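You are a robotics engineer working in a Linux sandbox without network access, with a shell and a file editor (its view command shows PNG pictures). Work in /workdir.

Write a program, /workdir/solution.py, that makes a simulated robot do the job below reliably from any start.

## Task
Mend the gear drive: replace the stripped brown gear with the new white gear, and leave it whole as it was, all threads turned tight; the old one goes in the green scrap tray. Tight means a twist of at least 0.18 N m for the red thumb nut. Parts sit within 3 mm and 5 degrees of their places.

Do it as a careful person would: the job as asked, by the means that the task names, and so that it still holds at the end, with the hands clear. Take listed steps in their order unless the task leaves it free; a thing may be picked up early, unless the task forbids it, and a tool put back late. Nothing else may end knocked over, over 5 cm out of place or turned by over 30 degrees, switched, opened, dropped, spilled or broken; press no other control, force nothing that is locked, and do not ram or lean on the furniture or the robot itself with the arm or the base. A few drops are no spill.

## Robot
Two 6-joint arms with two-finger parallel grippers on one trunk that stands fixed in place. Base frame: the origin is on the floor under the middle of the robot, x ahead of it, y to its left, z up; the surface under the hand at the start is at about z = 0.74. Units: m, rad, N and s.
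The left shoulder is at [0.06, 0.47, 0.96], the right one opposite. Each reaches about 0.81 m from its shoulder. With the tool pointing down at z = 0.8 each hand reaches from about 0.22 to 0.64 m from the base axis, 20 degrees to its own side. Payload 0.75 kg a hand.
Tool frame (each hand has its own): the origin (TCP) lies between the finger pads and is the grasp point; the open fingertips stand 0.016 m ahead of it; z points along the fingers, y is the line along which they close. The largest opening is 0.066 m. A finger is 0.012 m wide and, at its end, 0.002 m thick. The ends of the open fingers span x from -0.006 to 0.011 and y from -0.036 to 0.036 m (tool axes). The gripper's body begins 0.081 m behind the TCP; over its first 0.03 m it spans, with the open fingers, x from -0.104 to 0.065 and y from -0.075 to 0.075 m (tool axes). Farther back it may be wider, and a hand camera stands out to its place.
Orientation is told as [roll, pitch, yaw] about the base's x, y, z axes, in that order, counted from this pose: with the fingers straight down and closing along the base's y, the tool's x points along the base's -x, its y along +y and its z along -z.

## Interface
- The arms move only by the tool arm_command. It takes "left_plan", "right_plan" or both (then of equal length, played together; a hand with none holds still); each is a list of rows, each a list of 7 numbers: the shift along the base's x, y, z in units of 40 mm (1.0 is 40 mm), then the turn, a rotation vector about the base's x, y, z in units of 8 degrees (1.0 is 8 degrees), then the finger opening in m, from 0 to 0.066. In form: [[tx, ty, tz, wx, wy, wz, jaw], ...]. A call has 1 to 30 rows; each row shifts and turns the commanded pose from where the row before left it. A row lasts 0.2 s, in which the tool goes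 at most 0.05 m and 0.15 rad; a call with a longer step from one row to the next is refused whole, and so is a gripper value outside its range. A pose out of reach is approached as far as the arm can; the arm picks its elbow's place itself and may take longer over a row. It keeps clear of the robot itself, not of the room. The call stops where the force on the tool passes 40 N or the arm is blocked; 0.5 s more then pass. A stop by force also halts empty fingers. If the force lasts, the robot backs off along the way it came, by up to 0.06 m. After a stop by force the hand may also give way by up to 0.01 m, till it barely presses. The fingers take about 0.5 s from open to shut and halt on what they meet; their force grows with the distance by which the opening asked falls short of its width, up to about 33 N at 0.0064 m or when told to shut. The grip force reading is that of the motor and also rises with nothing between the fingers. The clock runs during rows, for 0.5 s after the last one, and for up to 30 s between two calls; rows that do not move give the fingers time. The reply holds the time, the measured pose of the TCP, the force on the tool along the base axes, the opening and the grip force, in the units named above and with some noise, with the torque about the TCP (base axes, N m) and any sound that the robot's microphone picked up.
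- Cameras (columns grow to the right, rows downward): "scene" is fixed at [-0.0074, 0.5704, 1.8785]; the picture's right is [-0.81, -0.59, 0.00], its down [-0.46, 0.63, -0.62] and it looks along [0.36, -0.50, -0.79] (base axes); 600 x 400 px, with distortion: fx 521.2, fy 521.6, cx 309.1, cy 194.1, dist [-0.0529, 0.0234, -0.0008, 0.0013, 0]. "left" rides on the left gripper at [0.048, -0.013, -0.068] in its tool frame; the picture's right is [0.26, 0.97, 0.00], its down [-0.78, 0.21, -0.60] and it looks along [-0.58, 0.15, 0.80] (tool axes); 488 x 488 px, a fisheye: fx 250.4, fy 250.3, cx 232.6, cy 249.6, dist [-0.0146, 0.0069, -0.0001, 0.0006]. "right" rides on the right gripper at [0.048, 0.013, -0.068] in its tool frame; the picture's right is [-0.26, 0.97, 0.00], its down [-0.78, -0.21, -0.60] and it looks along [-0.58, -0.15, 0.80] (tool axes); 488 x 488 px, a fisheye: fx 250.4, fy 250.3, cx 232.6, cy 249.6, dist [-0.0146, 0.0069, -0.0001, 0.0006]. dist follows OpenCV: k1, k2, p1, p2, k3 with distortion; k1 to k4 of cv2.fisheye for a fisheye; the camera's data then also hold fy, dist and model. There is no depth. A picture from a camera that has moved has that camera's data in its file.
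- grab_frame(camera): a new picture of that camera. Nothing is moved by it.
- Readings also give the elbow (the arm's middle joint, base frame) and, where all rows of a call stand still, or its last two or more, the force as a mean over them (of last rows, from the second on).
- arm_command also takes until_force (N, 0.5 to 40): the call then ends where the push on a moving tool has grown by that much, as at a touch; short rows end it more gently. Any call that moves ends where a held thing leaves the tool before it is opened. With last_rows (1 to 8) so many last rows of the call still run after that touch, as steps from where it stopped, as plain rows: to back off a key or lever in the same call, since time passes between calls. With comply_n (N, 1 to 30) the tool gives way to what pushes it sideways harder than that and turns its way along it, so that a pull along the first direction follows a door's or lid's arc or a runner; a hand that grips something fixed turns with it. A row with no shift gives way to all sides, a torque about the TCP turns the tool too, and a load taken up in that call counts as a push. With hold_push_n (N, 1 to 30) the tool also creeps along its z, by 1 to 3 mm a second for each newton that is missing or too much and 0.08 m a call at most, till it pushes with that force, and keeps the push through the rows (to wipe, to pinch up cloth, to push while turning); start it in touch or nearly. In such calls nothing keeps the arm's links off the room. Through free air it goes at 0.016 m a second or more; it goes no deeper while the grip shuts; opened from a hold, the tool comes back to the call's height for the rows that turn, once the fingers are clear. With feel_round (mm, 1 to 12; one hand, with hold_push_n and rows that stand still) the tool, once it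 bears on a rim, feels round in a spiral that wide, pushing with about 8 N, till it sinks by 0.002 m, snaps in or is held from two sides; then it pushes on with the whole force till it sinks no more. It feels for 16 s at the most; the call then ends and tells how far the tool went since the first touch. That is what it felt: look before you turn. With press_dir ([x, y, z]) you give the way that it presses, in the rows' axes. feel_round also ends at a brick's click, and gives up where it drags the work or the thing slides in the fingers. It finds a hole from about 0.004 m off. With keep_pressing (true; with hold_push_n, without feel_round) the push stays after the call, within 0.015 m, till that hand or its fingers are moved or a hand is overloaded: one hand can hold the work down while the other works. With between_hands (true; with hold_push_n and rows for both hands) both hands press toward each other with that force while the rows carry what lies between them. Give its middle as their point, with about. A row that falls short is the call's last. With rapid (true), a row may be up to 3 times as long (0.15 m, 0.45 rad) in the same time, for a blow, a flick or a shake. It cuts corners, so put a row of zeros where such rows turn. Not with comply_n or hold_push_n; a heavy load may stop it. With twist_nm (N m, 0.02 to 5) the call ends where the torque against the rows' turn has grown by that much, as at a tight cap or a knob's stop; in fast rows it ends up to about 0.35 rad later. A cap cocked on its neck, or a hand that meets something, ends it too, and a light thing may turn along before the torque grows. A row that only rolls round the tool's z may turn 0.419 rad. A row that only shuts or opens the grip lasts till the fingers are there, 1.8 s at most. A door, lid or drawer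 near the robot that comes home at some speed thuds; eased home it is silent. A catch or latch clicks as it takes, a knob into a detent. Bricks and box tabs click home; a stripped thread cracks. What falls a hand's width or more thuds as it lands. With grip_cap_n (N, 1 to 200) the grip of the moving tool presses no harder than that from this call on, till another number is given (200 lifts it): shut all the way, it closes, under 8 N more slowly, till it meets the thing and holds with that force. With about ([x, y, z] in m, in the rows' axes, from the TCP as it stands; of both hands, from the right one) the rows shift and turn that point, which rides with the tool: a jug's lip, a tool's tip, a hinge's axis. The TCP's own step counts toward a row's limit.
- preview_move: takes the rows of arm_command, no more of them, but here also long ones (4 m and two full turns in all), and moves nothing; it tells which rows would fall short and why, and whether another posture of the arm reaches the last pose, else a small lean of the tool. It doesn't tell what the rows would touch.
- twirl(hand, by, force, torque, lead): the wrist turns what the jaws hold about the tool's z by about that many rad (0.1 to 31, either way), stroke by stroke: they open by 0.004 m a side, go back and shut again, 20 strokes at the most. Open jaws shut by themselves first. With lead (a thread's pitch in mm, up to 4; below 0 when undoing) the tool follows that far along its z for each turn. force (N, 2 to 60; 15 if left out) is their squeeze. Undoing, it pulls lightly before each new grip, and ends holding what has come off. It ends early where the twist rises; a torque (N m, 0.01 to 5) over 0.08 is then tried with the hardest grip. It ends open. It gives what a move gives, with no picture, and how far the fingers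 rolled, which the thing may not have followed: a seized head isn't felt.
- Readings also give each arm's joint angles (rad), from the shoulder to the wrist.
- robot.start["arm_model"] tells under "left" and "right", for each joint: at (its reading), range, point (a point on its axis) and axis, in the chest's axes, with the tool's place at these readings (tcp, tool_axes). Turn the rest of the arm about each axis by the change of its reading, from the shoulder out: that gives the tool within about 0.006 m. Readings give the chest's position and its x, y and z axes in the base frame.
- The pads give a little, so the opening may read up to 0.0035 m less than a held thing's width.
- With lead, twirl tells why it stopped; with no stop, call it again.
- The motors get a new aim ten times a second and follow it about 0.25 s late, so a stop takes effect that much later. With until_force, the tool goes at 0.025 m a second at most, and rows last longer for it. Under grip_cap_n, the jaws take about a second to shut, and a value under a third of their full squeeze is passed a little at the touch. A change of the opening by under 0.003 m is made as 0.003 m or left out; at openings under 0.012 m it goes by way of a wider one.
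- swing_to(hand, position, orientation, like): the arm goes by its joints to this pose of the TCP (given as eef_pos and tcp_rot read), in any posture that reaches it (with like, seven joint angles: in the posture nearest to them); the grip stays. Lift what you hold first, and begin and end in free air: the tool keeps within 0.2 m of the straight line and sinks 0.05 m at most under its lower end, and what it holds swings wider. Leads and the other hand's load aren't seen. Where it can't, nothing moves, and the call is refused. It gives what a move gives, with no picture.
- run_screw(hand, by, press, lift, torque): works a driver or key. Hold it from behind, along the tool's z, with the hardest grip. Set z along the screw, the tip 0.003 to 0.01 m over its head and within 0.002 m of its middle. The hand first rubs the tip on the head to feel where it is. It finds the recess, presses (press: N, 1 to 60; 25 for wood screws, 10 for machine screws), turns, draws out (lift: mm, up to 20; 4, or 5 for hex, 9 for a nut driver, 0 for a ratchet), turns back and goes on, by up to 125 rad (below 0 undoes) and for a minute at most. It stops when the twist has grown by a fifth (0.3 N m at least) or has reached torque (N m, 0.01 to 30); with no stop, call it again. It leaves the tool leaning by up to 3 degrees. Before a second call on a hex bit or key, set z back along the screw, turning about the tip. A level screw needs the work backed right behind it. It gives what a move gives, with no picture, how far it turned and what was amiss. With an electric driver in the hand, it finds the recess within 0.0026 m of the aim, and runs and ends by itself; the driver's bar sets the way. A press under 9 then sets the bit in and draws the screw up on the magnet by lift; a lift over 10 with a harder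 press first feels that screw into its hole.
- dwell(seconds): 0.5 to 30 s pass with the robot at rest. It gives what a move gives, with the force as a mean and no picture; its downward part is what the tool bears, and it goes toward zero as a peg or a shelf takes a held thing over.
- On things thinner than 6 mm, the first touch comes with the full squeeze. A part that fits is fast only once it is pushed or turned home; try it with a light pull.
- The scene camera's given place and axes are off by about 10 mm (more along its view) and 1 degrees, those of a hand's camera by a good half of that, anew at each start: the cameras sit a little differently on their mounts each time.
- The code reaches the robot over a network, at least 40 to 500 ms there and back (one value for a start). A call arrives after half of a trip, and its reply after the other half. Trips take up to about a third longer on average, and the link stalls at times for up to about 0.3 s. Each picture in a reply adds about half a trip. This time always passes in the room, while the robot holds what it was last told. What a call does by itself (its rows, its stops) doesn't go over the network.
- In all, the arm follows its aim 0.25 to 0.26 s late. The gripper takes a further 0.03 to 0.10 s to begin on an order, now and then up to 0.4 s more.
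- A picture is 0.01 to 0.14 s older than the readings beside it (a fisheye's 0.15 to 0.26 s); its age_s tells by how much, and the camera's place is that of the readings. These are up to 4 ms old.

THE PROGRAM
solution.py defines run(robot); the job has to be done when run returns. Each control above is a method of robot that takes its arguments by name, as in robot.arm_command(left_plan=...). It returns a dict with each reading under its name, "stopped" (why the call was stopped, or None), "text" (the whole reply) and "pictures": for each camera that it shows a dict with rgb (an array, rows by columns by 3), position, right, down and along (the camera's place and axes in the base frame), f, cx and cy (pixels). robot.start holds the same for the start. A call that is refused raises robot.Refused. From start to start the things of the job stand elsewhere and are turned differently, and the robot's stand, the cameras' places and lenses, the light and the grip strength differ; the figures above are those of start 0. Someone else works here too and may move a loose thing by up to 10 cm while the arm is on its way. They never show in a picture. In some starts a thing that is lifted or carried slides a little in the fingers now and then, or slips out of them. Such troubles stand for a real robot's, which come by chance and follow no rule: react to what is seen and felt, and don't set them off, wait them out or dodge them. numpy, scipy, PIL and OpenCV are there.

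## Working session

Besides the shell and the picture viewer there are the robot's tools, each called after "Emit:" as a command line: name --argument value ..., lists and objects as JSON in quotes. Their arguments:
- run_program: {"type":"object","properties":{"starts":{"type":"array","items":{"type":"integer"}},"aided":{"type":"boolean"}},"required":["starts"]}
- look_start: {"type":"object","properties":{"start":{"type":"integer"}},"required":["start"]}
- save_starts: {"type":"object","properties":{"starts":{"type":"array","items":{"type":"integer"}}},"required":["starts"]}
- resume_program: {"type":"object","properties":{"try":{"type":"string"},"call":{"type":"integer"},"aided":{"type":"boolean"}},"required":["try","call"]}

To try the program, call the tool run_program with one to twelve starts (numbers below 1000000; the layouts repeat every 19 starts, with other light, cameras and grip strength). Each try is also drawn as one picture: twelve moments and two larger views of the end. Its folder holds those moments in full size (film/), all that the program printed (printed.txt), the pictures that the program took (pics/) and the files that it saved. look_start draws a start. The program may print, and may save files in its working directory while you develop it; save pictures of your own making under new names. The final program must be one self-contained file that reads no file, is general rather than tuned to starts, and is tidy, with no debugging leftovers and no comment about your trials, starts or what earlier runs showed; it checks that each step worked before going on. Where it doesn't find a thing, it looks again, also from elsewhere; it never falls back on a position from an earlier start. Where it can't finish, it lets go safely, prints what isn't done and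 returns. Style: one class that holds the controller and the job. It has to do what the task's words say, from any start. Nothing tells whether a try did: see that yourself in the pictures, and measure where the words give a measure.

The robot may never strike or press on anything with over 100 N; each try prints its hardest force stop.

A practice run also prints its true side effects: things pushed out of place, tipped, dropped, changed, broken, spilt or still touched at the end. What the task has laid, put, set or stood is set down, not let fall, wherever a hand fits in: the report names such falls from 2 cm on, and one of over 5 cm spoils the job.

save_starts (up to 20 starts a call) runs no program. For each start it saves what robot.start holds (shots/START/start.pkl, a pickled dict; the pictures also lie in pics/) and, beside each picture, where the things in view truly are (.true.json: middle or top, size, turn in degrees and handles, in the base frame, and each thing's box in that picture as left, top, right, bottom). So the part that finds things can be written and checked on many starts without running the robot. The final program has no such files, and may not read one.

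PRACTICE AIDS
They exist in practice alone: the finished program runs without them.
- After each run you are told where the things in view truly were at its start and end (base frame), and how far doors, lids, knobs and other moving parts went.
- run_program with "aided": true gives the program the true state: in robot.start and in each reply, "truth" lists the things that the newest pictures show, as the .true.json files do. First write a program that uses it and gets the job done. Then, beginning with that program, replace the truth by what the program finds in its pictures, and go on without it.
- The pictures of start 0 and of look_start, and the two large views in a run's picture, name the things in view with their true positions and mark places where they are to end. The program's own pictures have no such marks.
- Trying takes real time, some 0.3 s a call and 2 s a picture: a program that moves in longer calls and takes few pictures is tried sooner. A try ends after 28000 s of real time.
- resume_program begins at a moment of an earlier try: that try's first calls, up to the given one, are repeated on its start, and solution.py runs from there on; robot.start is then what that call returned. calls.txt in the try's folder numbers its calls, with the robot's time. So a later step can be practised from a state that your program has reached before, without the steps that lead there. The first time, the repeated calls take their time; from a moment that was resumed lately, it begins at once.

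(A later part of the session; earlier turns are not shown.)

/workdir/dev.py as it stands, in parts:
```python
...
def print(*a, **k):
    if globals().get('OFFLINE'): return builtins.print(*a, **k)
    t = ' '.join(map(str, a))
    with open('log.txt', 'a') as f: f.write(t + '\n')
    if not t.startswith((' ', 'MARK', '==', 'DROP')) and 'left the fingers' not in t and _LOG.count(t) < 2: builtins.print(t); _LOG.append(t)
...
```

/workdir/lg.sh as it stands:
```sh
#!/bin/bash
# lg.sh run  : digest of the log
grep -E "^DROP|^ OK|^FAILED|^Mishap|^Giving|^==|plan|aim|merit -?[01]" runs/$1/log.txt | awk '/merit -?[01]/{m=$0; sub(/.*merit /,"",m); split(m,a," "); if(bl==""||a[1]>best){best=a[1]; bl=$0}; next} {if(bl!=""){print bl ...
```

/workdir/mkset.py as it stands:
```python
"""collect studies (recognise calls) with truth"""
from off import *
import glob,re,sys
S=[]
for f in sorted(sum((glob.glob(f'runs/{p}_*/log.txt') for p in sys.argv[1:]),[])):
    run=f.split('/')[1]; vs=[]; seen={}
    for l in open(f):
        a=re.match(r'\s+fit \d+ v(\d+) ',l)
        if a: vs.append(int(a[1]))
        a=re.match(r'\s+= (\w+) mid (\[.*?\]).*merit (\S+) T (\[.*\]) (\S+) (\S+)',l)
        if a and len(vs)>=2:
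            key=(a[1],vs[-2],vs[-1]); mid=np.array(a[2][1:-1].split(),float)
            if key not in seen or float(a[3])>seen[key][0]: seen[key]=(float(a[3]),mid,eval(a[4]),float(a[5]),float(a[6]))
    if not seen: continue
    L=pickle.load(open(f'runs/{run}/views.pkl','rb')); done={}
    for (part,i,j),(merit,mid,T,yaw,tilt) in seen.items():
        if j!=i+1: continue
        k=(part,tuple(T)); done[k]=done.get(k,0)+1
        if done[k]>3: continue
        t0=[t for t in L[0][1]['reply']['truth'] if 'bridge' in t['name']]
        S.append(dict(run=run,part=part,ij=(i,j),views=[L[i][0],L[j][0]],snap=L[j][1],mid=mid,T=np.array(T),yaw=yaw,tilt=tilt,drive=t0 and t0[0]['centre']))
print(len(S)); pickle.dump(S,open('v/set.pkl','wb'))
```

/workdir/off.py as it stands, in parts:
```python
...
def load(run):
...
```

```bash
cd /workdir && ./lg.sh 020_start24 | sed -n '/DROP bridge/,$p' | head -16; echo ......; ./lg.sh 020_start24 | sed -n '/DROP nut/,/OK nut/p'; ./lg.sh 020_start24 | sed -n '/DROP black/,$p'; echo; ./lg.sh 020_start27 | sed -n '/DROP bridge/,$p' | head -30
```

```text
DROP bridge at [ 0.315 -0.022 0.849] tilt 71
Mishap: the blue bridge left the fingers.
 = bridge mid [ 0.3095 -0.0217 0.7602] tilt 180 iou 0.80 share 0.87 merit 1.77 T [0.309, -0.018, 0.761] -120.0 180
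 plan bridge->table 4.0s ('right', (0, -0.0583, 0.02), 'z', ([ 0.42, -0.24, -0.88]), 'y', ([ 0.5 , 0.87, -0. ]), 0.467)
 aim table [ 0.3075 -0.0603 0.7667] tilt 109 z [-0.35 0.59 -0.73] grip [3.8 0. 7. ] pitch -151.6
 = bridge mid [ 0.302 -0.0485 0.7533] tilt 90 iou 0.62 share 0.78 merit 1.50 T [0.302, -0.045, 0.755] -150.0 90
 plan bridge->table 1.3s ('right', (0, 0.0583, 0.02), 'z', ([ 0.05, -0.09, -1. ]), 'y', ([ 0.87, 0.5 , -0. ]), 0.545)
 aim table [ 0.3153 -0.1278 0.7482] tilt 41 z [-0.18 -0.66 -0.73] grip [4.1 0. 4.4] pitch -84.1
 = bridge mid [ 0.3101 -0.1405 0.7533] tilt 90 iou 0.62 share 0.83 merit 1.54 T [0.312, -0.136, 0.755] -17.0 90
 plan bridge->table 1.3s ('right', (0, 0.0583, 0.02), 'z', ([ 0.03, 0.1 , -1. ]), 'y', ([-0.96, 0.29, 0. ]), 0.383)
 aim table [ 0.3154 -0.1276 0.7483] tilt 42 z [-0.18 -0.66 -0.73] grip [3.4 0. 6.1] pitch -84.6
 = bridge mid [ 0.3095 -0.1412 0.7534] tilt 90 iou 0.64 share 0.83 merit 1.58 T [0.311, -0.137, 0.755] -19.0 90
 plan bridge->table 1.3s ('right', (0, 0.0583, 0.02), 'z', ([ 0.03, 0.1 , -1. ]), 'y', ([-0.95, 0.31, 0. ]), 0.383)
 aim table [ 0.3154 -0.1278 0.7482] tilt 41 z [-0.18 -0.66 -0.73] grip [4.3 0. 6.1] pitch -84.2
 = bridge mid [ 0.3104 -0.1395 0.7533] tilt 90 iou 0.63 share 0.84 merit 1.57 T [0.312, -0.136, 0.755] -20.0 90
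 plan bridge->table 1.2s ('right', (0, 0.0583, 0.02), 'z', ([ 0.03, 0.09, -1. ]), 'y', ([-0.94, 0.34, 0. ]), 0.386)
......
DROP nut at [ 0.337 -0.063 0.832] tilt 71
Mishap: the red thumb nut left the fingers.
 = nut mid [ 0.3544 -0.0975 0.7468] tilt 180 iou 0.82 share 0.72 merit 1.63 T [0.356, -0.093, 0.748] -9.0 180
 plan nut->table 5.7s ('right', (0, 0, 0.008), 'z', ([ 0.29, -0.5 , -0.81]), 'y', ([0.87, 0.5 , 0. ]), 0.533)
 aim table [ 0.3355 -0.08 0.756 ] tilt 109 z [ 0.15 -0.56 -0.81] grip [ 2.7 0. 12. ] pitch -144.6
 = nut mid [ 0.335 -0.0832 0.7517] tilt 90 iou 0.85 share 0.72 merit 1.67 T [0.336, -0.079, 0.753] -163.0 90
 plan nut->table 8.3s ('right', (0, 0, 0.0095), 'z', ([-0.03, 0.6 , -0.8 ]), 'y', ([0.94, 0.28, 0.18]), 0.384)
 aim table [ 0.3367 -0.0861 0.7399] tilt 12 z [ 0.34 -0.59 -0.73] grip [3.7 0. 9.9] pitch 54.6
 OK nut 271.0
DROP black at [ 0.329 -0.009 0.881] tilt 71
Mishap: the black gear left the fingers.
 = black mid [ 0.3512 -0.0332 0.7561] tilt 0 iou 0.88 share 0.64 merit 1.63 T [0.351, -0.029, 0.757] -76.0 0
 OK black 760.7
== brown tray
 plan brown->tray 1.4s ('left', (0, 0, 0.02), 'z', ([ 0.24, -0.41, -0.88]), 'y', ([0.86, 0.5 , 0. ]), 0.519)
 aim table [ 0.26 -0.025 0.7386] tilt 0 z [-0.12 -0.46 -0.88] grip [3.7 0. 9.3] pitch 28.7
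DROP brown at [ 0.26 -0.024 0.788] tilt 40
Mishap: the brown gear left the fingers.
 = brown mid [0.2685 0.0077 0.7554] tilt 0 iou 0.89 share 0.70 merit 1.70 T [0.269, 0.011, 0.756] -134.0 0
 plan brown->tray 2.2s ('left', (0, 0, 0.02), 'z', ([-0.1 , -0.47, -0.88]), 'y', ([ 0.98, -0.21, 0. ]), 0.433)
 aim tray [0.5815 0.069 0.7431] tilt 0 z [ 0.41 -0.24 -0.88] grip [ 3.9 -0. 10. ] pitch 28.6
 aim tray [0.5817 0.0689 0.7434] tilt 0 z [ 0.41 -0.24 -0.88] grip [ 3.9 -0. 10. ] pitch 28.6
 OK brown 850.5
 plan white->table 0.5s ('left', (0, 0, 0.02), 'z', ([ 0., 0., -1.]), 'y', ([0.84, 0.54, 0. ]), 0.465)
== white table
 aim table [0.2725 0.015 0.7386] tilt 0 z [-0. 0. -1.] grip [2.9 0. 8.6] pitch -0.2
DROP white at [0.271 0.012 0.861] tilt 64
Mishap: the white gear left the fingers.
 = white mid [ 0.2288 -0.0016 0.7556] tilt 0 iou 0.80 share 0.52 merit 1.43 T [0.229, 0.0, 0.756] -35.0 0
 OK white 890.0

DROP bridge at [0.294 0.006 0.868] tilt 69
Mishap: the blue bridge left the fingers.
 = bridge mid [0.1998 0.0021 0.7538] tilt 90 iou 0.45 share 0.46 merit 1.01 T [0.198, 0.001, 0.755] -93.0 90
FAILED bridge the blue bridge was not found
== black table
 plan black->table 1.1s ('right', (0, 0, 0.031), 'z', ([ 0.14, 0.14, -0.98]), 'y', ([-0.71, 0.71, 0. ]), 0.554)
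 aim table [ 0.3475 -0.1025 0.7388] tilt 0 z [ 0.14 0.14 -0.98] grip [ 2.8 -0. 9.2] pitch 11.5
DROP black at [ 0.348 -0.102 0.814] tilt 70
Mishap: the black gear left the fingers.
 = black mid [ 0.3255 -0.0848 0.7565] tilt 0 iou 0.91 share 0.66 merit 1.69 T [0.324, -0.086, 0.757] -82.0 0
 OK black 342.2
== brown tray
 plan brown->tray 0.4s ('left', (0, 0, 0.02), 'z', ([ 0.07, -0.07, -1. ]), 'y', ([0.71, 0.71, 0. ]), 0.557)
 aim table [0.3425 0.045 0.7386] tilt 0 z [ 0.05 -0.09 -0.99] grip [3.4 0. 9.7] pitch 5.8
DROP brown at [0.342 0.044 0.824] tilt 71
Mishap: the brown gear left the fingers.
FAILED brown the brown gear was not found
 plan white->table 0.4s ('left', (0, 0, 0.02), 'z', ([ 0., 0., -1.]), 'y', ([0.72, 0.7 , 0. ]), 0.45)
Mishap: the white gear is not where it was expected.
== white table
 = white mid [0.3606 0.1147 0.7557] tilt 0 iou 0.83 share 0.54 merit 1.48 T [0.358, 0.115, 0.756] -102.0 0
 OK white 445.7
```

```bash
cd /workdir && python mkset.py 017 018 019 020 && python - <<'E'
import pickle
S=pickle.load(open('v/set.pkl','rb'))
for n,s in enumerate(S):
    if s['run']>'020' and s['tilt']>5: print(n,s['run'],s['part'],s['ij'],s['T'],s['tilt'])
E
./lg.sh 020_start37 | sed -n '/DROP black/,$p' | head -50; ./lg.sh 020_start25 | sed -n '/DROP black/,/OK black/p' | head -50
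```

```text
194
132 020_start24 nut (20, 21) [ 0.356 -0.093  0.748] 180.0
133 020_start24 nut (26, 27) [ 0.336 -0.079  0.753] 90.0
134 020_start24 bridge (34, 35) [ 0.309 -0.018  0.761] 180.0
135 020_start24 bridge (40, 41) [ 0.302 -0.045  0.755] 90.0
136 020_start24 bridge (46, 47) [ 0.312 -0.136  0.755] 90.0
137 020_start24 bridge (52, 53) [ 0.311 -0.137  0.755] 90.0
138 020_start24 bridge (58, 59) [ 0.312 -0.136  0.755] 90.0
139 020_start24 bridge (64, 65) [ 0.312 -0.137  0.755] 90.0
140 020_start24 bridge (70, 71) [ 0.312 -0.134  0.755] 90.0
141 020_start24 bridge (76, 77) [ 0.312 -0.136  0.755] 90.0
142 020_start24 bridge (82, 83) [ 0.313 -0.137  0.755] 90.0
143 020_start24 bridge (88, 89) [ 0.312 -0.138  0.755] 90.0
144 020_start24 bridge (94, 95) [ 0.312 -0.139  0.755] 90.0
150 020_start25 nut (21, 22) [ 0.374 -0.133  0.755] 127.0
151 020_start25 nut (27, 28) [ 0.332 -0.107  0.753] 90.0
152 020_start25 bridge (35, 36) [ 0.266 -0.043  0.755] 90.0
153 020_start25 bridge (41, 42) [ 0.298 -0.146  0.755] 90.0
154 020_start25 bridge (47, 48) [ 0.296 -0.148  0.755] 90.0
155 020_start25 bridge (53, 54) [ 0.298 -0.145  0.755] 90.0
156 020_start25 bridge (59, 60) [ 0.297 -0.152  0.755] 90.0
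157 020_start25 bridge (65, 66) [ 0.295 -0.155  0.755] 90.0
158 020_start25 bridge (74, 75) [ 0.298 -0.142  0.755] 90.0
159 020_start25 bridge (80, 81) [ 0.297 -0.148  0.755] 90.0
160 020_start25 bridge (86, 87) [ 0.296 -0.154  0.755] 90.0
161 020_start25 bridge (92, 93) [ 0.298 -0.141  0.755] 90.0
162 020_start25 bridge (98, 99) [ 0.298 -0.141  0.755] 90.0
163 020_start25 black (105, 106) [ 0.546 -0.239  0.757] 180.0
164 020_start25 black (109, 110) [ 0.546 -0.239  0.757] 180.0
170 020_start27 bridge (24, 25) [0.198 0.001 0.755] 90.0
171 020_start27 bridge (27, 28) [0.198 0.001 0.755] 90.0
177 020_start37 bridge (27, 28) [ 0.232 -0.085  0.755] 90.0
178 020_start37 bridge (33, 34) [ 0.283 -0.03   0.755] 90.0
179 020_start37 bridge (39, 40) [ 0.282 -0.029  0.755] 90.0
180 020_start37 bridge (45, 46) [ 0.283 -0.03   0.755] 90.0
181 020_start37 bridge (51, 52) [ 0.282 -0.029  0.755] 90.0
182 020_start37 bridge (57, 58) [ 0.284 -0.031  0.755] 90.0
183 020_start37 bridge (63, 64) [ 0.282 -0.03   0.755] 90.0
184 020_start37 bridge (69, 70) [ 0.282 -0.028  0.755] 90.0
185 020_start37 bridge (75, 76) [ 0.282 -0.029  0.755] 90.0
186 020_start37 bridge (87, 88) [ 0.283 -0.031  0.755] 90.0
187 020_start37 black (96, 97) [0.521 0.256 0.759] 132.0
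188 020_start37 black (98, 99) [0.521 0.256 0.759] 132.0
189 020_start37 black (101, 102) [0.521 0.256 0.759] 132.0
190 020_start37 black (129, 130) [0.218 0.002 0.76 ] 138.0
191 020_start37 black (131, 132) [0.218 0.002 0.76 ] 138.0
192 020_start37 black (134, 135) [0.218 0.002 0.76 ] 138.0
DROP black at [0.491 0.192 0.863] tilt 71
Mishap: the black gear left the fingers.
 = black mid [0.5178 0.2591 0.7601] tilt 131 iou 0.83 share 0.55 merit 1.36 T [0.521, 0.256, 0.759] -158.0 132
 plan black->table 0.2s ('left', (0, 0, 0.017), 'z', ([-0.07, 0.35, -0.93]), 'y', ([ 0.99, -0.1 , -0.12]), 0.554)
 aim table [0.3561 0.1963 0.7435] tilt 25 z [ 0.59 0.34 -0.73] grip [ 2.7 0. 10.3] pitch -68.3
 aim table [0.355 0.198 0.7438] tilt 27 z [ 0.66 0.18 -0.73] grip [ 2.2 -0.1 3.9] pitch -69.9
Mishap: the black gear did not go all the way down.
 aim table [0.2595 0.205 0.7438] tilt 27 z [-0.18 0.66 -0.73] grip [ 2.2 -0.1 3.9] pitch -69.9
 aim table [0.2395 0.1975 0.7438] tilt 27 z [-0.18 0.66 -0.73] grip [ 2.2 -0.1 3.9] pitch -69.9
 aim table [0.2345 0.1975 0.7438] tilt 27 z [-0.18 0.66 -0.73] grip [ 2.2 -0.1 3.9] pitch -69.9
Mishap: the hand is held off its place.
 aim table [0.2345 0.1975 0.7438] tilt 27 z [-0.18 0.66 -0.73] grip [ 2.2 -0.1 3.9] pitch -69.9
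 aim table [0.2395 0.1975 0.7438] tilt 27 z [-0.18 0.66 -0.73] grip [ 2.2 -0.1 3.9] pitch -69.9
Mishap: the black gear did not go all the way down.
 aim table [0.2289 0.0918 0.7438] tilt 27 z [-0.34 -0.59 -0.73] grip [ 2.2 -0.1 3.9] pitch -69.9
Mishap: the black gear did not go all the way down.
 aim table [0.4506 0.2075 0.7449] tilt 34 z [ 0.56 0.15 -0.81] grip [ 2.2 -0.1 3.9] pitch -69.9
 aim table [0.4575 0.2055 0.7438] tilt 27 z [ 0.66 0.18 -0.73] grip [ 2.2 -0.1 3.9] pitch -69.9
Mishap: the black gear did not go all the way down.
 aim table [0.2285 0.0045 0.7484] tilt 41 z [-0.46 0.12 -0.88] grip [ 2.2 -0.1 3.9] pitch -69.9
 aim table [0.2253 0.1625 0.7438] tilt 27 z [-0.68 0. -0.73] grip [ 2.2 -0.1 3.9] pitch -69.9
Mishap: the black gear did not go all the way down.
 aim table [0.2285 0.0045 0.7484] tilt 41 z [-0.46 0.12 -0.88] grip [ 2.2 -0.1 3.9] pitch -69.9
 aim table [0.2098 0.1591 0.7449] tilt 34 z [-0.29 0.5 -0.81] grip [ 2.2 -0.1 3.9] pitch -69.9
 aim table [0.2228 0.165 0.7438] tilt 27 z [-0.68 0. -0.73] grip [ 2.2 -0.1 3.9] pitch -69.9
 aim table [0.242 0.2 0.7438] tilt 27 z [-0.18 0.66 -0.73] grip [ 2.2 -0.1 3.9] pitch -69.9
Mishap: the black gear did not go all the way down.
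 aim table [0.2305 0.0194 0.7484] tilt 41 z [-0.34 0.34 -0.88] grip [ 2.2 -0.1 3.9] pitch -69.9
 aim table [0.2289 0.0918 0.7438] tilt 27 z [-0.34 -0.59 -0.73] grip [ 2.2 -0.1 3.9] pitch -69.9
Mishap: the black gear did not go all the way down.
 aim table [0.2294 0.1625 0.7449] tilt 34 z [-0.56 0.15 -0.81] grip [ 2.2 -0.1 3.9] pitch -69.9
Mishap: the black gear did not go all the way down.
 aim table [0.2285 0.0045 0.7484] tilt 41 z [-0.46 0.12 -0.88] grip [ 2.2 -0.1 3.9] pitch -69.9
 aim table [0.242 0.2 0.7438] tilt 27 z [-0.18 0.66 -0.73] grip [ 2.2 -0.1 3.9] pitch -69.9
 aim table [0.2395 0.1975 0.7438] tilt 27 z [-0.18 0.66 -0.73] grip [ 2.2 -0.1 3.9] pitch -69.9
Mishap: the black gear did not go all the way down.
 aim table [0.207 0.295 0.7438] tilt 27 z [-0.18 0.66 -0.73] grip [ 2.2 -0.1 3.9] pitch -69.9
 aim table [0.1919 0.1469 0.7449] tilt 34 z [-0.41 -0.41 -0.81] grip [ 2.2 -0.1 3.9] pitch -69.9
 aim table [ 0.2123 -0.0007 0.7484] tilt 41 z [-0.42 0.24 -0.88] grip [ 2.2 -0.1 3.9] pitch -69.9
 aim table [0.247 0.2025 0.7438] tilt 27 z [-0.18 0.66 -0.73] grip [ 2.2 -0.1 3.9] pitch -69.9
Mishap: the black gear did not go all the way down.
 aim table [0.198 0.1255 0.7438] tilt 27 z [-0.48 -0.48 -0.73] grip [ 2.2 -0.1 3.9] pitch -69.9
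 aim table [0.2097 0.14 0.7449] tilt 34 z [-0.58 0. -0.81] grip [ 2.2 -0.1 3.9] pitch -69.9
 aim table [0.2272 0.1425 0.7449] tilt 34 z [-0.58 0. -0.81] grip [ 2.2 -0.1 3.9] pitch -69.9
 aim table [0.2287 0.007 0.7489] tilt 42 z [-0.56 0.15 -0.81] grip [1.9 0.1 7.2] pitch -77.9
 = black mid [0.2164 0.0055 0.7602] tilt 138 iou 0.63 share 0.43 merit 1.05 T [0.218, 0.002, 0.76] -77.0 138
FAILED black the black gear was not found
== brown tray
 plan brown->tray 0.9s ('left', (0, 0, 0.02), 'z', ([ 0.24, -0.24, -0.94]), 'y', ([0.7 , 0.71, 0. ]), 0.463)
 aim table [0.4875 0.19 0.7395] tilt 0 z [ 0.3 -0.17 -0.94] grip [ 3.1 -0. 10.3] pitch 20.0
DROP black at [ 0.526 -0.196 0.858] tilt 71
Mishap: the black gear left the fingers.
 = black mid [ 0.547 -0.2417 0.7555] tilt 180 iou 0.74 share 0.67 merit 1.51 T [0.546, -0.239, 0.757] 164.0 180
 OK black 898.0
```

```bash
cd /workdir && ls && wc -l core.py dev.py drop.py && cat b.sh && sed -n 1,420p core.py
```

```text
an2.py
an3.py
an4.py
b.sh
core.py
core0.py
core_v1.py
core_v2.py
core_v3.py
dev.py
dev0.py
drop.py
drv.pkl
drv.py
e1.py
ed.py
err.py
exp1.py
exp10.py
exp2.py
exp3.py
exp4.py
exp5.py
exp6.py
exp7.py
exp8.py
exp9.py
fing.pkl
fing.py
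fing2.py
fing3.py
fs.py
full.py
kin.py
lay.py
ld.py
lg.sh
lib0.py
marks.sh
mkset.py
nut.py
off.py
pics
plot.py
r.sh
res.py
res_.py
runs
sheet.py
shots
solution.py
start0
t1.py
t10.py
t11.py
t12.py
t13.py
t14.py
t15.py
t16.py
t17.py
t18.py
t19.py
t2.py
t20.py
t21.py
t22.pkl
t22.py
t23.py
t24.py
t25.py
t26.py
t27.py
t28.py
t29.py
t3.py
t30.py
t31.py
t32.py
t33.py
t34.py
t35.py
t4.py
t5.py
t6.py
t7.py
t8.py
t9.py
v
vis0.py
 1639 core.py
  114 dev.py
   32 drop.py
 1785 total
#!/bin/bash
cd /workdir && cat core.py dev.py ${1:-full.py} > solution.py && python -c "import solution"
"""Mends the gear drive: swaps the stripped brown gear for the new white one.

The hand cameras are matched to edge models of the drive and its parts. That places the parts and also
calibrates the arms. Each part is then taken where it belongs by one look, pick, put and check loop.
"""
from collections import namedtuple
from itertools import chain, product

import cv2
import numpy as np
from scipy import ndimage, signal
from scipy.spatial import ConvexHull
from scipy.spatial.transform import Rotation

# ---------------------------------------------------------------- poses


def length(vector):
    return float(np.linalg.norm(vector))


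def turn(vector):
    return cv2.Rodrigues(np.asarray(vector, float))[0]


def turn_vector(matrix):
    return Rotation.from_matrix(matrix).as_rotvec()


def frame(position=(0, 0, 0), rotation=np.eye(3)):
    pose = np.eye(4)
    pose[:3, :3], pose[:3, 3] = rotation, position
    return pose


def upright(x, y, z, yaw=0.0):
    return frame((x, y, z), turn((0, 0, yaw)))


def inverse(pose):
    return frame(-pose[:3, :3].T @ pose[:3, 3], pose[:3, :3].T)


def apply(pose, points):
    return np.asarray(points) @ pose[:3, :3].T + pose[:3, 3]


def raised(pose, height):
    return frame(pose[:3, 3] + [0, 0, height], pose[:3, :3])


def backed(tool, distance):
    return tool @ frame((0, 0, -distance))


def tilt_of(pose):
    return np.arccos(np.clip(pose[2, 2], -1, 1))


def nudge(twist):
    return frame(twist[:3], turn(twist[3:]))


def twist_of(pose):
    return np.r_[pose[:3, 3], turn_vector(pose[:3, :3])]


def difference(goal, pose):
    """Shift and turn, in the outer frame's axes, that take pose to goal."""
    return np.r_[goal[:3, 3] - pose[:3, 3], turn_vector(goal[:3, :3] @ pose[:3, :3].T)]


def moved(pose, step):
    return frame(pose[:3, 3] + step[:3], turn(step[3:]) @ pose[:3, :3])


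def pointing(yaw, lean=0.0):
    """The tool's axes when it faces along yaw and its fingers lean forward by that much."""
    return turn((0, 0, yaw)) @ turn((0, -lean, 0)) @ np.diag([-1.0, 1.0, -1.0])


def doubt_of(pose, spread, pivot=None):
    """The covariance of a pose's own twist, from its spread in the outer frame's axes about a pivot."""
    carry = np.eye(6)
    if pivot is not None:
        carry[:3, 3:] = np.cross(np.eye(3), pose[:3, 3] - pivot).T
    root = np.kron(np.eye(2), pose[:3, :3].T) @ carry * spread
    return root @ root.T


# ---------------------------------------------------------------- shapes
Solid = namedtuple("Solid", "corners planes cloud")
Pinch = namedtuple("Pinch", "point axis width depth")


def solid(corners, spacing=0.0025):
    """A convex body: its corners, its bounding planes and points spread over its skin."""
    corners = np.array(corners, float)
    hull, skin = ConvexHull(corners), []
    for a, b, c in corners[hull.simplices]:
        count = int(max(length(b - a), length(c - a), length(c - b)) / spacing) + 2
        shares = np.mgrid[0:1:count * 1j, 0:1:count * 1j].reshape(2, -1).T
        skin.append(a + shares[shares.sum(1) < 1.0001] @ [b - a, c - a])
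    skin = np.vstack(skin)
    sparse = np.unique(np.rint(skin / spacing), axis=0, return_index=True)[1]
    return Solid(corners, np.unique(hull.equations.round(6), axis=0), np.vstack([corners, skin[sparse]]))


def box(x0, x1, y0, y1, z0, z1, spacing=0.0025):
    return solid(list(product((x0, x1), (y0, y1), (z0, z1))), spacing)


def drum(radius, z0, z1, x=0.0, y=0.0):
    return solid(np.vstack([circle(radius, z, 24, x, y)[:, :3] for z in (z0, z1)]))


def line(start, end, count):
    """Edge samples: rows of a point, the edge's direction there and half the height of its teeth."""
    start, along = np.array(start, float), np.subtract(end, start)
    share = (np.arange(count)[:, None] + 0.5) / count
    return np.c_[start + share * along, np.tile(along / length(along), (count, 1)), np.zeros(count)]


def rectangle(x0, x1, y0, y1, z, across, along):
    corners = [(x0, y0, z), (x1, y0, z), (x1, y1, z), (x0, y1, z)]
    return np.vstack([line(corners[i], corners[(i + 1) % 4], along if i % 2 else across) for i in range(4)])


def circle(radius, z, count, x=0.0, y=0.0, teeth=0.0):
    angle = np.arange(count) * 2 * np.pi / count
    cos, sin, zero = np.cos(angle), np.sin(angle), np.zeros(count)
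    return np.c_[x + radius * cos, y + radius * sin, z + zero, -sin, cos, zero, teeth + zero]


def rims(drums):
    """The edges of a stack of drums with a bore through it."""
    return np.vstack([circle(radius, z, int(12 + 1200 * radius), teeth=teeth) for radius, *ends, teeth in drums
                      for z in ends] + [circle(BORE, z, 16) for z in (0, drums[-1][2])])


def behind(body, eye, points, margin):
    """Which points the solid, grown by margin, hides from the eye."""
    normals, offsets = body.planes[:, :3], body.planes[:, 3] - margin
    at_point, at_eye = points @ normals.T + offsets, normals @ eye + offsets
    crossing = at_point / (at_point - at_eye + 1e-12)
    enters = np.where(at_point > 0, np.where(at_eye > 0, 2, crossing), 0).max(1)
    leaves = np.where((at_eye > 0) & (at_point <= 0), crossing, 1).min(1)
    return enters < leaves


def inside(part, points, margin):
    """Whether any of the points, given in the part's frame, lies within margin of it."""
    return any(((points @ body.planes[:, :3].T + body.planes[:, 3]).max(1) < margin).any() for body in SOLIDS[part])


def sample(image, pixels):
    pixels = pixels.astype(np.float32)
    return cv2.remap(image, pixels[..., 0], pixels[..., 1], cv2.INTER_LINEAR, borderMode=cv2.BORDER_REPLICATE)


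def fill_hull(image, pixels):
    cv2.fillConvexPoly(image, cv2.convexHull(np.rint(np.clip(pixels, -2000, 2000) * 8).astype(np.int32)), 1, shift=3)


# ---------------------------------------------------------------- the robot
HANDS = ("left", "right")
JOINTS = [0, 1, 3, 4, 5, 6]
OPEN = 0.066
JAW_ROOM = 0.016
PAD_X = 0.0035
REACH = 0.594
ROLL_LIMIT = 2.9
WRIST_DRAG = 0.14
LEANS = (0, 0.1, -0.1, 0.2, -0.2, 0.35, -0.35, 0.5, -0.5, 0.62, -0.62, 0.75, -0.75)
# A stance to look from: the distance, the roll, and the leans ahead and aside.
SURVEY_STANCES = ((0.13, 0.9, 0, 0), (0.11, 0.5, 0.35, 0.25), (0.11, -0.5, 0.35, -0.25), (0.1, -1.2, 0, 0),
                  (0.1, 0, 0, 0), (0.12, 1.4, 0.2, 0), (0.14, -0.6, 0.2, 0), (0.1, 0.4, 0, -0.2))
JOINT_STRIDE = 0.13
JOINT_PLAY = np.array([0.0046, 0.0137, 0.0062, 0.002, 0.001, 0.0045])
JOINT_SAG = np.array([0.0, -0.022, -0.009, 0.0, 0.0, 0.0])
JOINT_DOUBT = np.array([0.025, 0.012, 0.015, 0.06, 0.035, 0.06])
MOUNT_DOUBT = np.array([0.005, 0.004, 0.006, 0.007, 0.007, 0.007])
VIEW_NOISE = np.diag(np.array([0.0003] * 3 + [0.002] * 3) ** 2)
FINGER_EDGES = np.vstack([line((-0.0013, -0.0001, 0.015), (0.0095, 0.0, 0.0152), 7)[1:-1],
                          line((-0.0247, 0.0063, -0.05), (-0.0013, -0.0001, 0.015), 24)[:-1],
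                          line((0.0086, 0.0024, 0.0141), (0.0155, 0.0169, -0.02), 18)])
FINGER = solid([(0.0097, 0, 0.0152), (-0.0013, 0, 0.015), (0.0097, 0.002, 0.0152), (-0.0247, 0.0063, -0.05),
                (0.0155, 0.018, -0.02), (0.02, 0.03, -0.04), (0.029, 0.006, -0.045), (0.029, 0.04, -0.045),
                (-0.03, 0.04, -0.07), (-0.03, 0.01, -0.08), (0.02, 0.04, -0.08)], 0.004)
GRIPPER_BODY = box(-0.11, 0.075, -0.08, 0.08, -0.13, -0.076, 0.008)
CAMERA_BODY = box(-0.025, 0.025, -0.025, 0.025, -0.03, 0.004, 0.006)

# ---------------------------------------------------------------- the things
TABLE_Z = 0.74
BASE_HEIGHT = 0.03
SHAFT_Y = 0.0187
BORE = 0.0033
TEETH = 0.0014
CLUSTER_TEETH = 40
PITCH = 0.001
THREAD_TURNS = 6
THREAD = THREAD_TURNS * PITCH
MOST_MOVES = 24
TIGHT = 0.18
TRAY_FLOOR = 0.004
WORK_MIDDLE = np.array([0.42, 0.0])
WORK_RADIUS = 0.4
CELL = 0.0025
MAP_CORNER, MAP_SHAPE = np.array([0.1, -0.6]), (320, 480)
CLUTTER_HEIGHT = 0.06
CRUISE_HEIGHT = 0.04
NAMES = {"nut": "red thumb nut", "bridge": "blue bridge", "black": "black gear", "brown": "brown gear",
         "white": "white gear", "tray": "green scrap tray"}
SEATS = {"nut": (0, -SHAFT_Y, 0.0437), "bridge": (0, 0, 0), "black": (0, -SHAFT_Y, 0),
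         "brown": (0, SHAFT_Y, 0), "white": (0, SHAFT_Y, 0)}
# The axis of each part whose two ends look the same.
LIKE_ENDS = {"bridge": 1, "black": 2}
CLUSTER = [(0.0102, 0, 0.002, 0), (0.025, 0.002, 0.0092, TEETH), (0.01, 0.0092, 0.0336, TEETH)]
DRUMS = {"nut": [(0.0061, 0, 0.005, 0), (0.0128, 0.005, 0.016, 0)], "brown": CLUSTER, "white": CLUSTER,
         "black": [(0.01, 0, 0.012, 0), (0.0275, 0.012, 0.022, TEETH), (0.01, 0.022, 0.035, 0)]}
SOLIDS = {
    "base": [box(-0.035, 0.0483, -0.0648, 0.0648, -0.03, 0), box(-0.0195, 0.0192, -0.0845, 0.0845, -0.03, -0.0267),
             box(0.0483, 0.103, 0.006, 0.031, -0.028, -0.003), drum(0.0075, 0, 0.01, 0.0325, SHAFT_Y),
             drum(0.003, 0, 0.045, y=SHAFT_Y), drum(0.003, 0, 0.055, y=-SHAFT_Y)],
    "bridge": [box(-0.0149, 0.0149, -0.064, 0.064, 0.0367, 0.0437)]
    + [box(-0.0149, 0.0149, s * 0.0525, s * 0.064, 0, 0.0437) for s in (1, -1)],
    "tray": [box(-0.0455, 0.0455, -0.0505, 0.0505, 0, TRAY_FLOOR)]
    + [box(s * 0.0445, s * 0.0475, -0.049, 0.049, 0, 0.024) for s in (1, -1)]
    + [box(-0.044, 0.044, s * 0.0495, s * 0.0525, 0, 0.024) for s in (1, -1)],
    **{part: [drum(*size[:3]) for size in drums] for part, drums in DRUMS.items()},
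}
CLOUDS = {name: np.vstack([body.cloud for body in bodies]) for name, bodies in SOLIDS.items()}
MIDDLES = {name: cloud.mean(0) * [0, 0, 1] for name, cloud in CLOUDS.items()}
RADII = {name: np.linalg.norm(cloud - MIDDLES[name], axis=1).max() for name, cloud in CLOUDS.items()}
EDGES = {
    "base": np.vstack([rectangle(-0.035, 0.0483, -0.0648, 0.0648, 0, 18, 28)] + [
        line(a, b, n) for s in (1, -1) for a, b, n in (
            ((-0.0195, s * 0.065, -0.0267), (-0.0195, s * 0.0845, -0.0267), 4),
            ((0.0192, s * 0.065, -0.0267), (0.0192, s * 0.0845, -0.0267), 4),
            ((-0.0195, s * 0.0845, -0.0267), (0.0192, s * 0.0845, -0.0267), 7))]),
    "bridge": np.vstack([rectangle(-0.0149, 0.0149, -0.064, 0.064, 0.0437, 7, 28)]
                        + [circle(0.0035, z, 10, y=y) for y in (SHAFT_Y, -SHAFT_Y) for z in (0.0367, 0.0437)]
                        + [line((x, -0.0525, 0.0367), (x, 0.0525, 0.0367), 20) for x in (-0.0149, 0.0149)]
                        + [line((x, s * y, 0), (x, s * y, z), 6) for x in (-0.0149, 0.0149) for s in (1, -1)
                           for y, z in ((0.064, 0.0437), (0.0525, 0.0367))]
                        + [rectangle(-0.0149, 0.0149, s * 0.0525, s * 0.064, 0, 5, 2) for s in (1, -1)]),
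    "tray": np.vstack([line((s * 0.0475, -0.044, z), (s * 0.0475, 0.044, z), 16) for s in (1, -1) for z in (0, 0.024)]
                      + [line((-0.039, s * 0.0525, z), (0.039, s * 0.0525, z), 16) for s in (1, -1)
                         for z in (0, 0.024)]),
    **{part: rims(drums) for part, drums in DRUMS.items()},
}
# Where the pads take a part: a point of it, the line of closing (None: any across its axis), the width
# there and how far ahead of the TCP the point lies. Only a part's first pinch is exact enough to fit it.
CLUSTER_PINCHES = [Pinch((0, 0, 0.02), None, 0.0185, 0.01), Pinch((0, 0, 0.028), None, 0.0185, 0.01),
                   Pinch((0, 0, 0.0056), None, 0.0485, 0.011)]
PINCHES = {"nut": [Pinch((0, 0, 0.0095), None, 0.0245, 0.01), Pinch((0, 0, 0.008), None, 0.0245, 0.0125),
                   Pinch((0, 0, 0.012), None, 0.0245, 0.012)], "brown": CLUSTER_PINCHES, "white": CLUSTER_PINCHES,
           "black": [Pinch((0, 0, 0.031), None, 0.0195, 0.01), Pinch((0, 0, 0.004), None, 0.0195, 0.01),
                     Pinch((0, 0, 0.017), None, 0.0535, 0.01)],
           "bridge": [Pinch((0, 0, 0.04), 0, 0.0295, 0.004)]
           + [Pinch((0, y, 0.02), 1, 0.0115, 0.006) for y in (0.0583, -0.0583)]}
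# How far a pose may be off: metres along, and radians about, the axes of the base or (in hand) of the tool.
RESTING = np.array([0.003, 0.003, 0.0002, 0.003, 0.003, 0.05])
ON_SHAFT = np.array([0.0002, 0.0002, 0.003, 0.003, 0.003, 0.005])
ANYHOW = np.array([0.0015] * 3 + [0.06] * 3)
IN_HAND = np.array([0.0003, 0.0003, 0.003, 0.005, 0.06, 0.005])

STEPS = (("nut", "table"), ("bridge", "table"), ("black", "table"), ("brown", "tray"),
         ("white", "seat"), ("black", "seat"), ("bridge", "seat"), ("nut", "seat"), ("brown", "tray"))
PLACES = {"tray": "in the scrap tray", "seat": "fitted in its place"}


def opening_for(pinch):
    return min(OPEN, pinch.width + JAW_ROOM)


class Mishap(Exception):
    """Something went wrong that a new attempt may put right."""


class Unfinished(Exception):
    """A step of the job could not be done."""


class GearMender:
    def __init__(self, robot):
        self.robot = robot
        self.reply = robot.start
        self.arm = {hand: self.arm_model(hand) for hand in HANDS}
        self.jaw = {hand: OPEN for hand in HANDS}
        self.lag = {hand: np.zeros(6) for hand in HANDS}
        self.told_mount = {hand: inverse(self.read_pose(hand)) @ self.told_camera(robot.start["pictures"][hand])
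                           for hand in HANDS}
        # Unknowns: for each hand six joint offsets and six mount errors, then the drive's x, y, z and yaw.
        self.prior = np.r_[np.zeros(26), TABLE_Z + BASE_HEIGHT, 0.0]
        self.prior_weight = np.diag(np.r_[JOINT_DOUBT, MOUNT_DOUBT, JOINT_DOUBT, MOUNT_DOUBT,
                                          0.04, 0.04, 0.002, 0.2] ** -2.0)
        self.state = self.prior.copy()
        self.covariance = np.linalg.inv(self.prior_weight)
        self.sightings = []
        self.calibrated = set()
        self.resting = set()
        self.hand = None
        self.held = self.grip = self.pinch = None
        self.seated = {"nut", "bridge", "black", "brown"}
        self.nut_rise = 0.0
        self.nut_twist = 0.0
        self.loose = {}
        self.last_seen = {}
        self.bare = np.zeros(MAP_SHAPE, bool)
        self.covered = np.zeros(MAP_SHAPE, bool)

    # ------------------------------------------------------------ kinematics
    def arm_model(self, hand):
        model, chest = self.reply["arm_model"][hand], np.array(self.reply["chest position"])
        axes, points = np.array(model["axis"])[JOINTS], np.array(model["point"])[JOINTS] + chest
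        tool = frame(model["tcp"] + chest, Rotation.from_matrix(np.array(model["tool_axes"]).T).as_matrix())
        return {"at": np.array(model["at"])[JOINTS], "points": points, "range": np.array(model["range"])[JOINTS],
                "axes": axes / np.linalg.norm(axes, axis=1)[:, None], "tool": tool,
                "shoulder": points[1], "wrist": apply(inverse(tool), points[4])}

    def forward(self, hand, joints):
        """The tool's pose at these joint angles, and its Jacobian."""
        arm, pose, axes, points = self.arm[hand], np.eye(4), [], []
        for axis, point, angle in zip(arm["axes"], arm["points"], joints - arm["at"]):
            axes.append(pose[:3, :3] @ axis)
            points.append(apply(pose, point))
            rotation = turn(axis * angle)
            pose = pose @ frame(point - rotation @ point, rotation)
        pose = pose @ arm["tool"]
        return pose, np.vstack([np.cross(axes, pose[:3, 3] - points).T, np.transpose(axes)])

    def solve(self, hand, goal, joints):
        """Joint angles near the given ones for this pose, and how far they miss it."""
        for _ in range(20):
            pose, jacobian = self.forward(hand, joints)
            error = difference(goal, pose)
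            if np.abs(error).max() < 1e-6:
                break
            step = np.linalg.solve(jacobian.T @ jacobian + 1e-6 * np.eye(6), jacobian.T @ error)
            joints = joints + step * min(1, 0.5 / np.abs(step).max())
        return joints, np.abs(error).max()

    def stretch(self, hand, pose):
        """How far the wrist is from the shoulder when the tool has this pose."""
        return length(apply(pose, self.arm[hand]["wrist"]) - self.arm[hand]["shoulder"])

    def bearing(self, hand, point):
        away = np.subtract(point[:2], self.arm[hand]["shoulder"][:2])
        return np.arctan2(away[1], away[0])

    def nearest_hand(self, point):
        return min(HANDS, key=lambda hand: length(point[:2] - self.arm[hand]["shoulder"][:2]))

    def posture(self, hand, pose):
        """The joint angles for this pose, elbow up and wrist bent; None where the arm can't take it."""
        if self.stretch(hand, pose) > REACH:
            return None
        arm = self.arm[hand]
        swing = self.bearing(hand, apply(pose, arm["wrist"])) - self.bearing(hand, arm["points"][4])
        joints = np.array([arm["at"][0] + swing * arm["axes"][0, 2], 0.6, 1.3, 0, 1.2, 0])
        seed, jacobian = self.forward(hand, joints)
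        relative = seed[:3, :3].T @ pose[:3, :3]
        joints[5] = np.arctan2(relative[1, 0] - relative[0, 1], relative[0, 0] + relative[1, 1]) * (
            jacobian[3:, 5] @ seed[:3, 2])
        joints, miss = self.solve(hand, pose, joints)
        joints[5] = (joints[5] + np.pi) % (2 * np.pi) - np.pi
        low, high = arm["range"].T
        fine = miss < 1e-4 and joints[4] > 0.4 and abs(joints[3]) < 1.5
        return joints if fine and (joints > low + 0.1).all() and (joints < high - 0.1).all() else None

    def strain(self, hand, pose):
        """A measure of how awkward this pose is for the arm."""
        joints = self.posture(hand, pose)
        if joints is None:
            return np.inf
        return max(0, self.stretch(hand, pose) - 0.565) * 30 + 0.06 * abs(joints[5]) + 0.1 * abs(joints[3])

    def within_reach(self, hand, pose):
        """The pose, leaned away from the shoulder as far as its reach needs."""
        bearing = self.bearing(hand, pose[:3, 3])
        lean = 0.02 * np.array([0, 0, 0, np.sin(bearing), -np.cos(bearing), 0])
        for _ in range(50):
            if self.stretch(hand, pose) < REACH - 0.002:
                break
            pose = moved(pose, lean)
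        return pose

    def read_pose(self, hand):
        rotation = Rotation.from_euler("xyz", self.reply[hand + "_tcp_rot"]).as_matrix()
        return frame(self.reply[hand + "_eef_pos"], rotation @ pointing(0))

    def read_joints(self, hand):
        return self.solve(hand, self.read_pose(hand), np.array(self.reply[hand + "_joint angles"])[JOINTS])[0]

    def offsets(self, hand):
        return self.state[12 * HANDS.index(hand):][:6]

    def mount(self, hand):
        return moved(self.told_mount[hand], self.state[12 * HANDS.index(hand) + 6:][:6])

    def tool(self, view=None):
        """Where the working hand's tool truly is, or where a view's tool was."""
        hand, joints = (view["hand"], view["joints"]) if view else (self.hand, self.read_joints(self.hand))
        return self.forward(hand, joints + self.offsets(hand))[0]

    # ------------------------------------------------------------ where things are
    def drive(self):
        return upright(*self.state[24:])

    def table(self):
        return self.state[26] - BASE_HEIGHT

    def seat(self, part):
        return raised(self.drive() @ frame(SEATS[part]), self.nut_rise if part == "nut" else 0)

    def things(self):
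        """The pose of each thing that is known and not in hand."""
        return {"base": self.drive(), **{part: self.seat(part) for part in sorted(self.seated)}, **self.loose}
```

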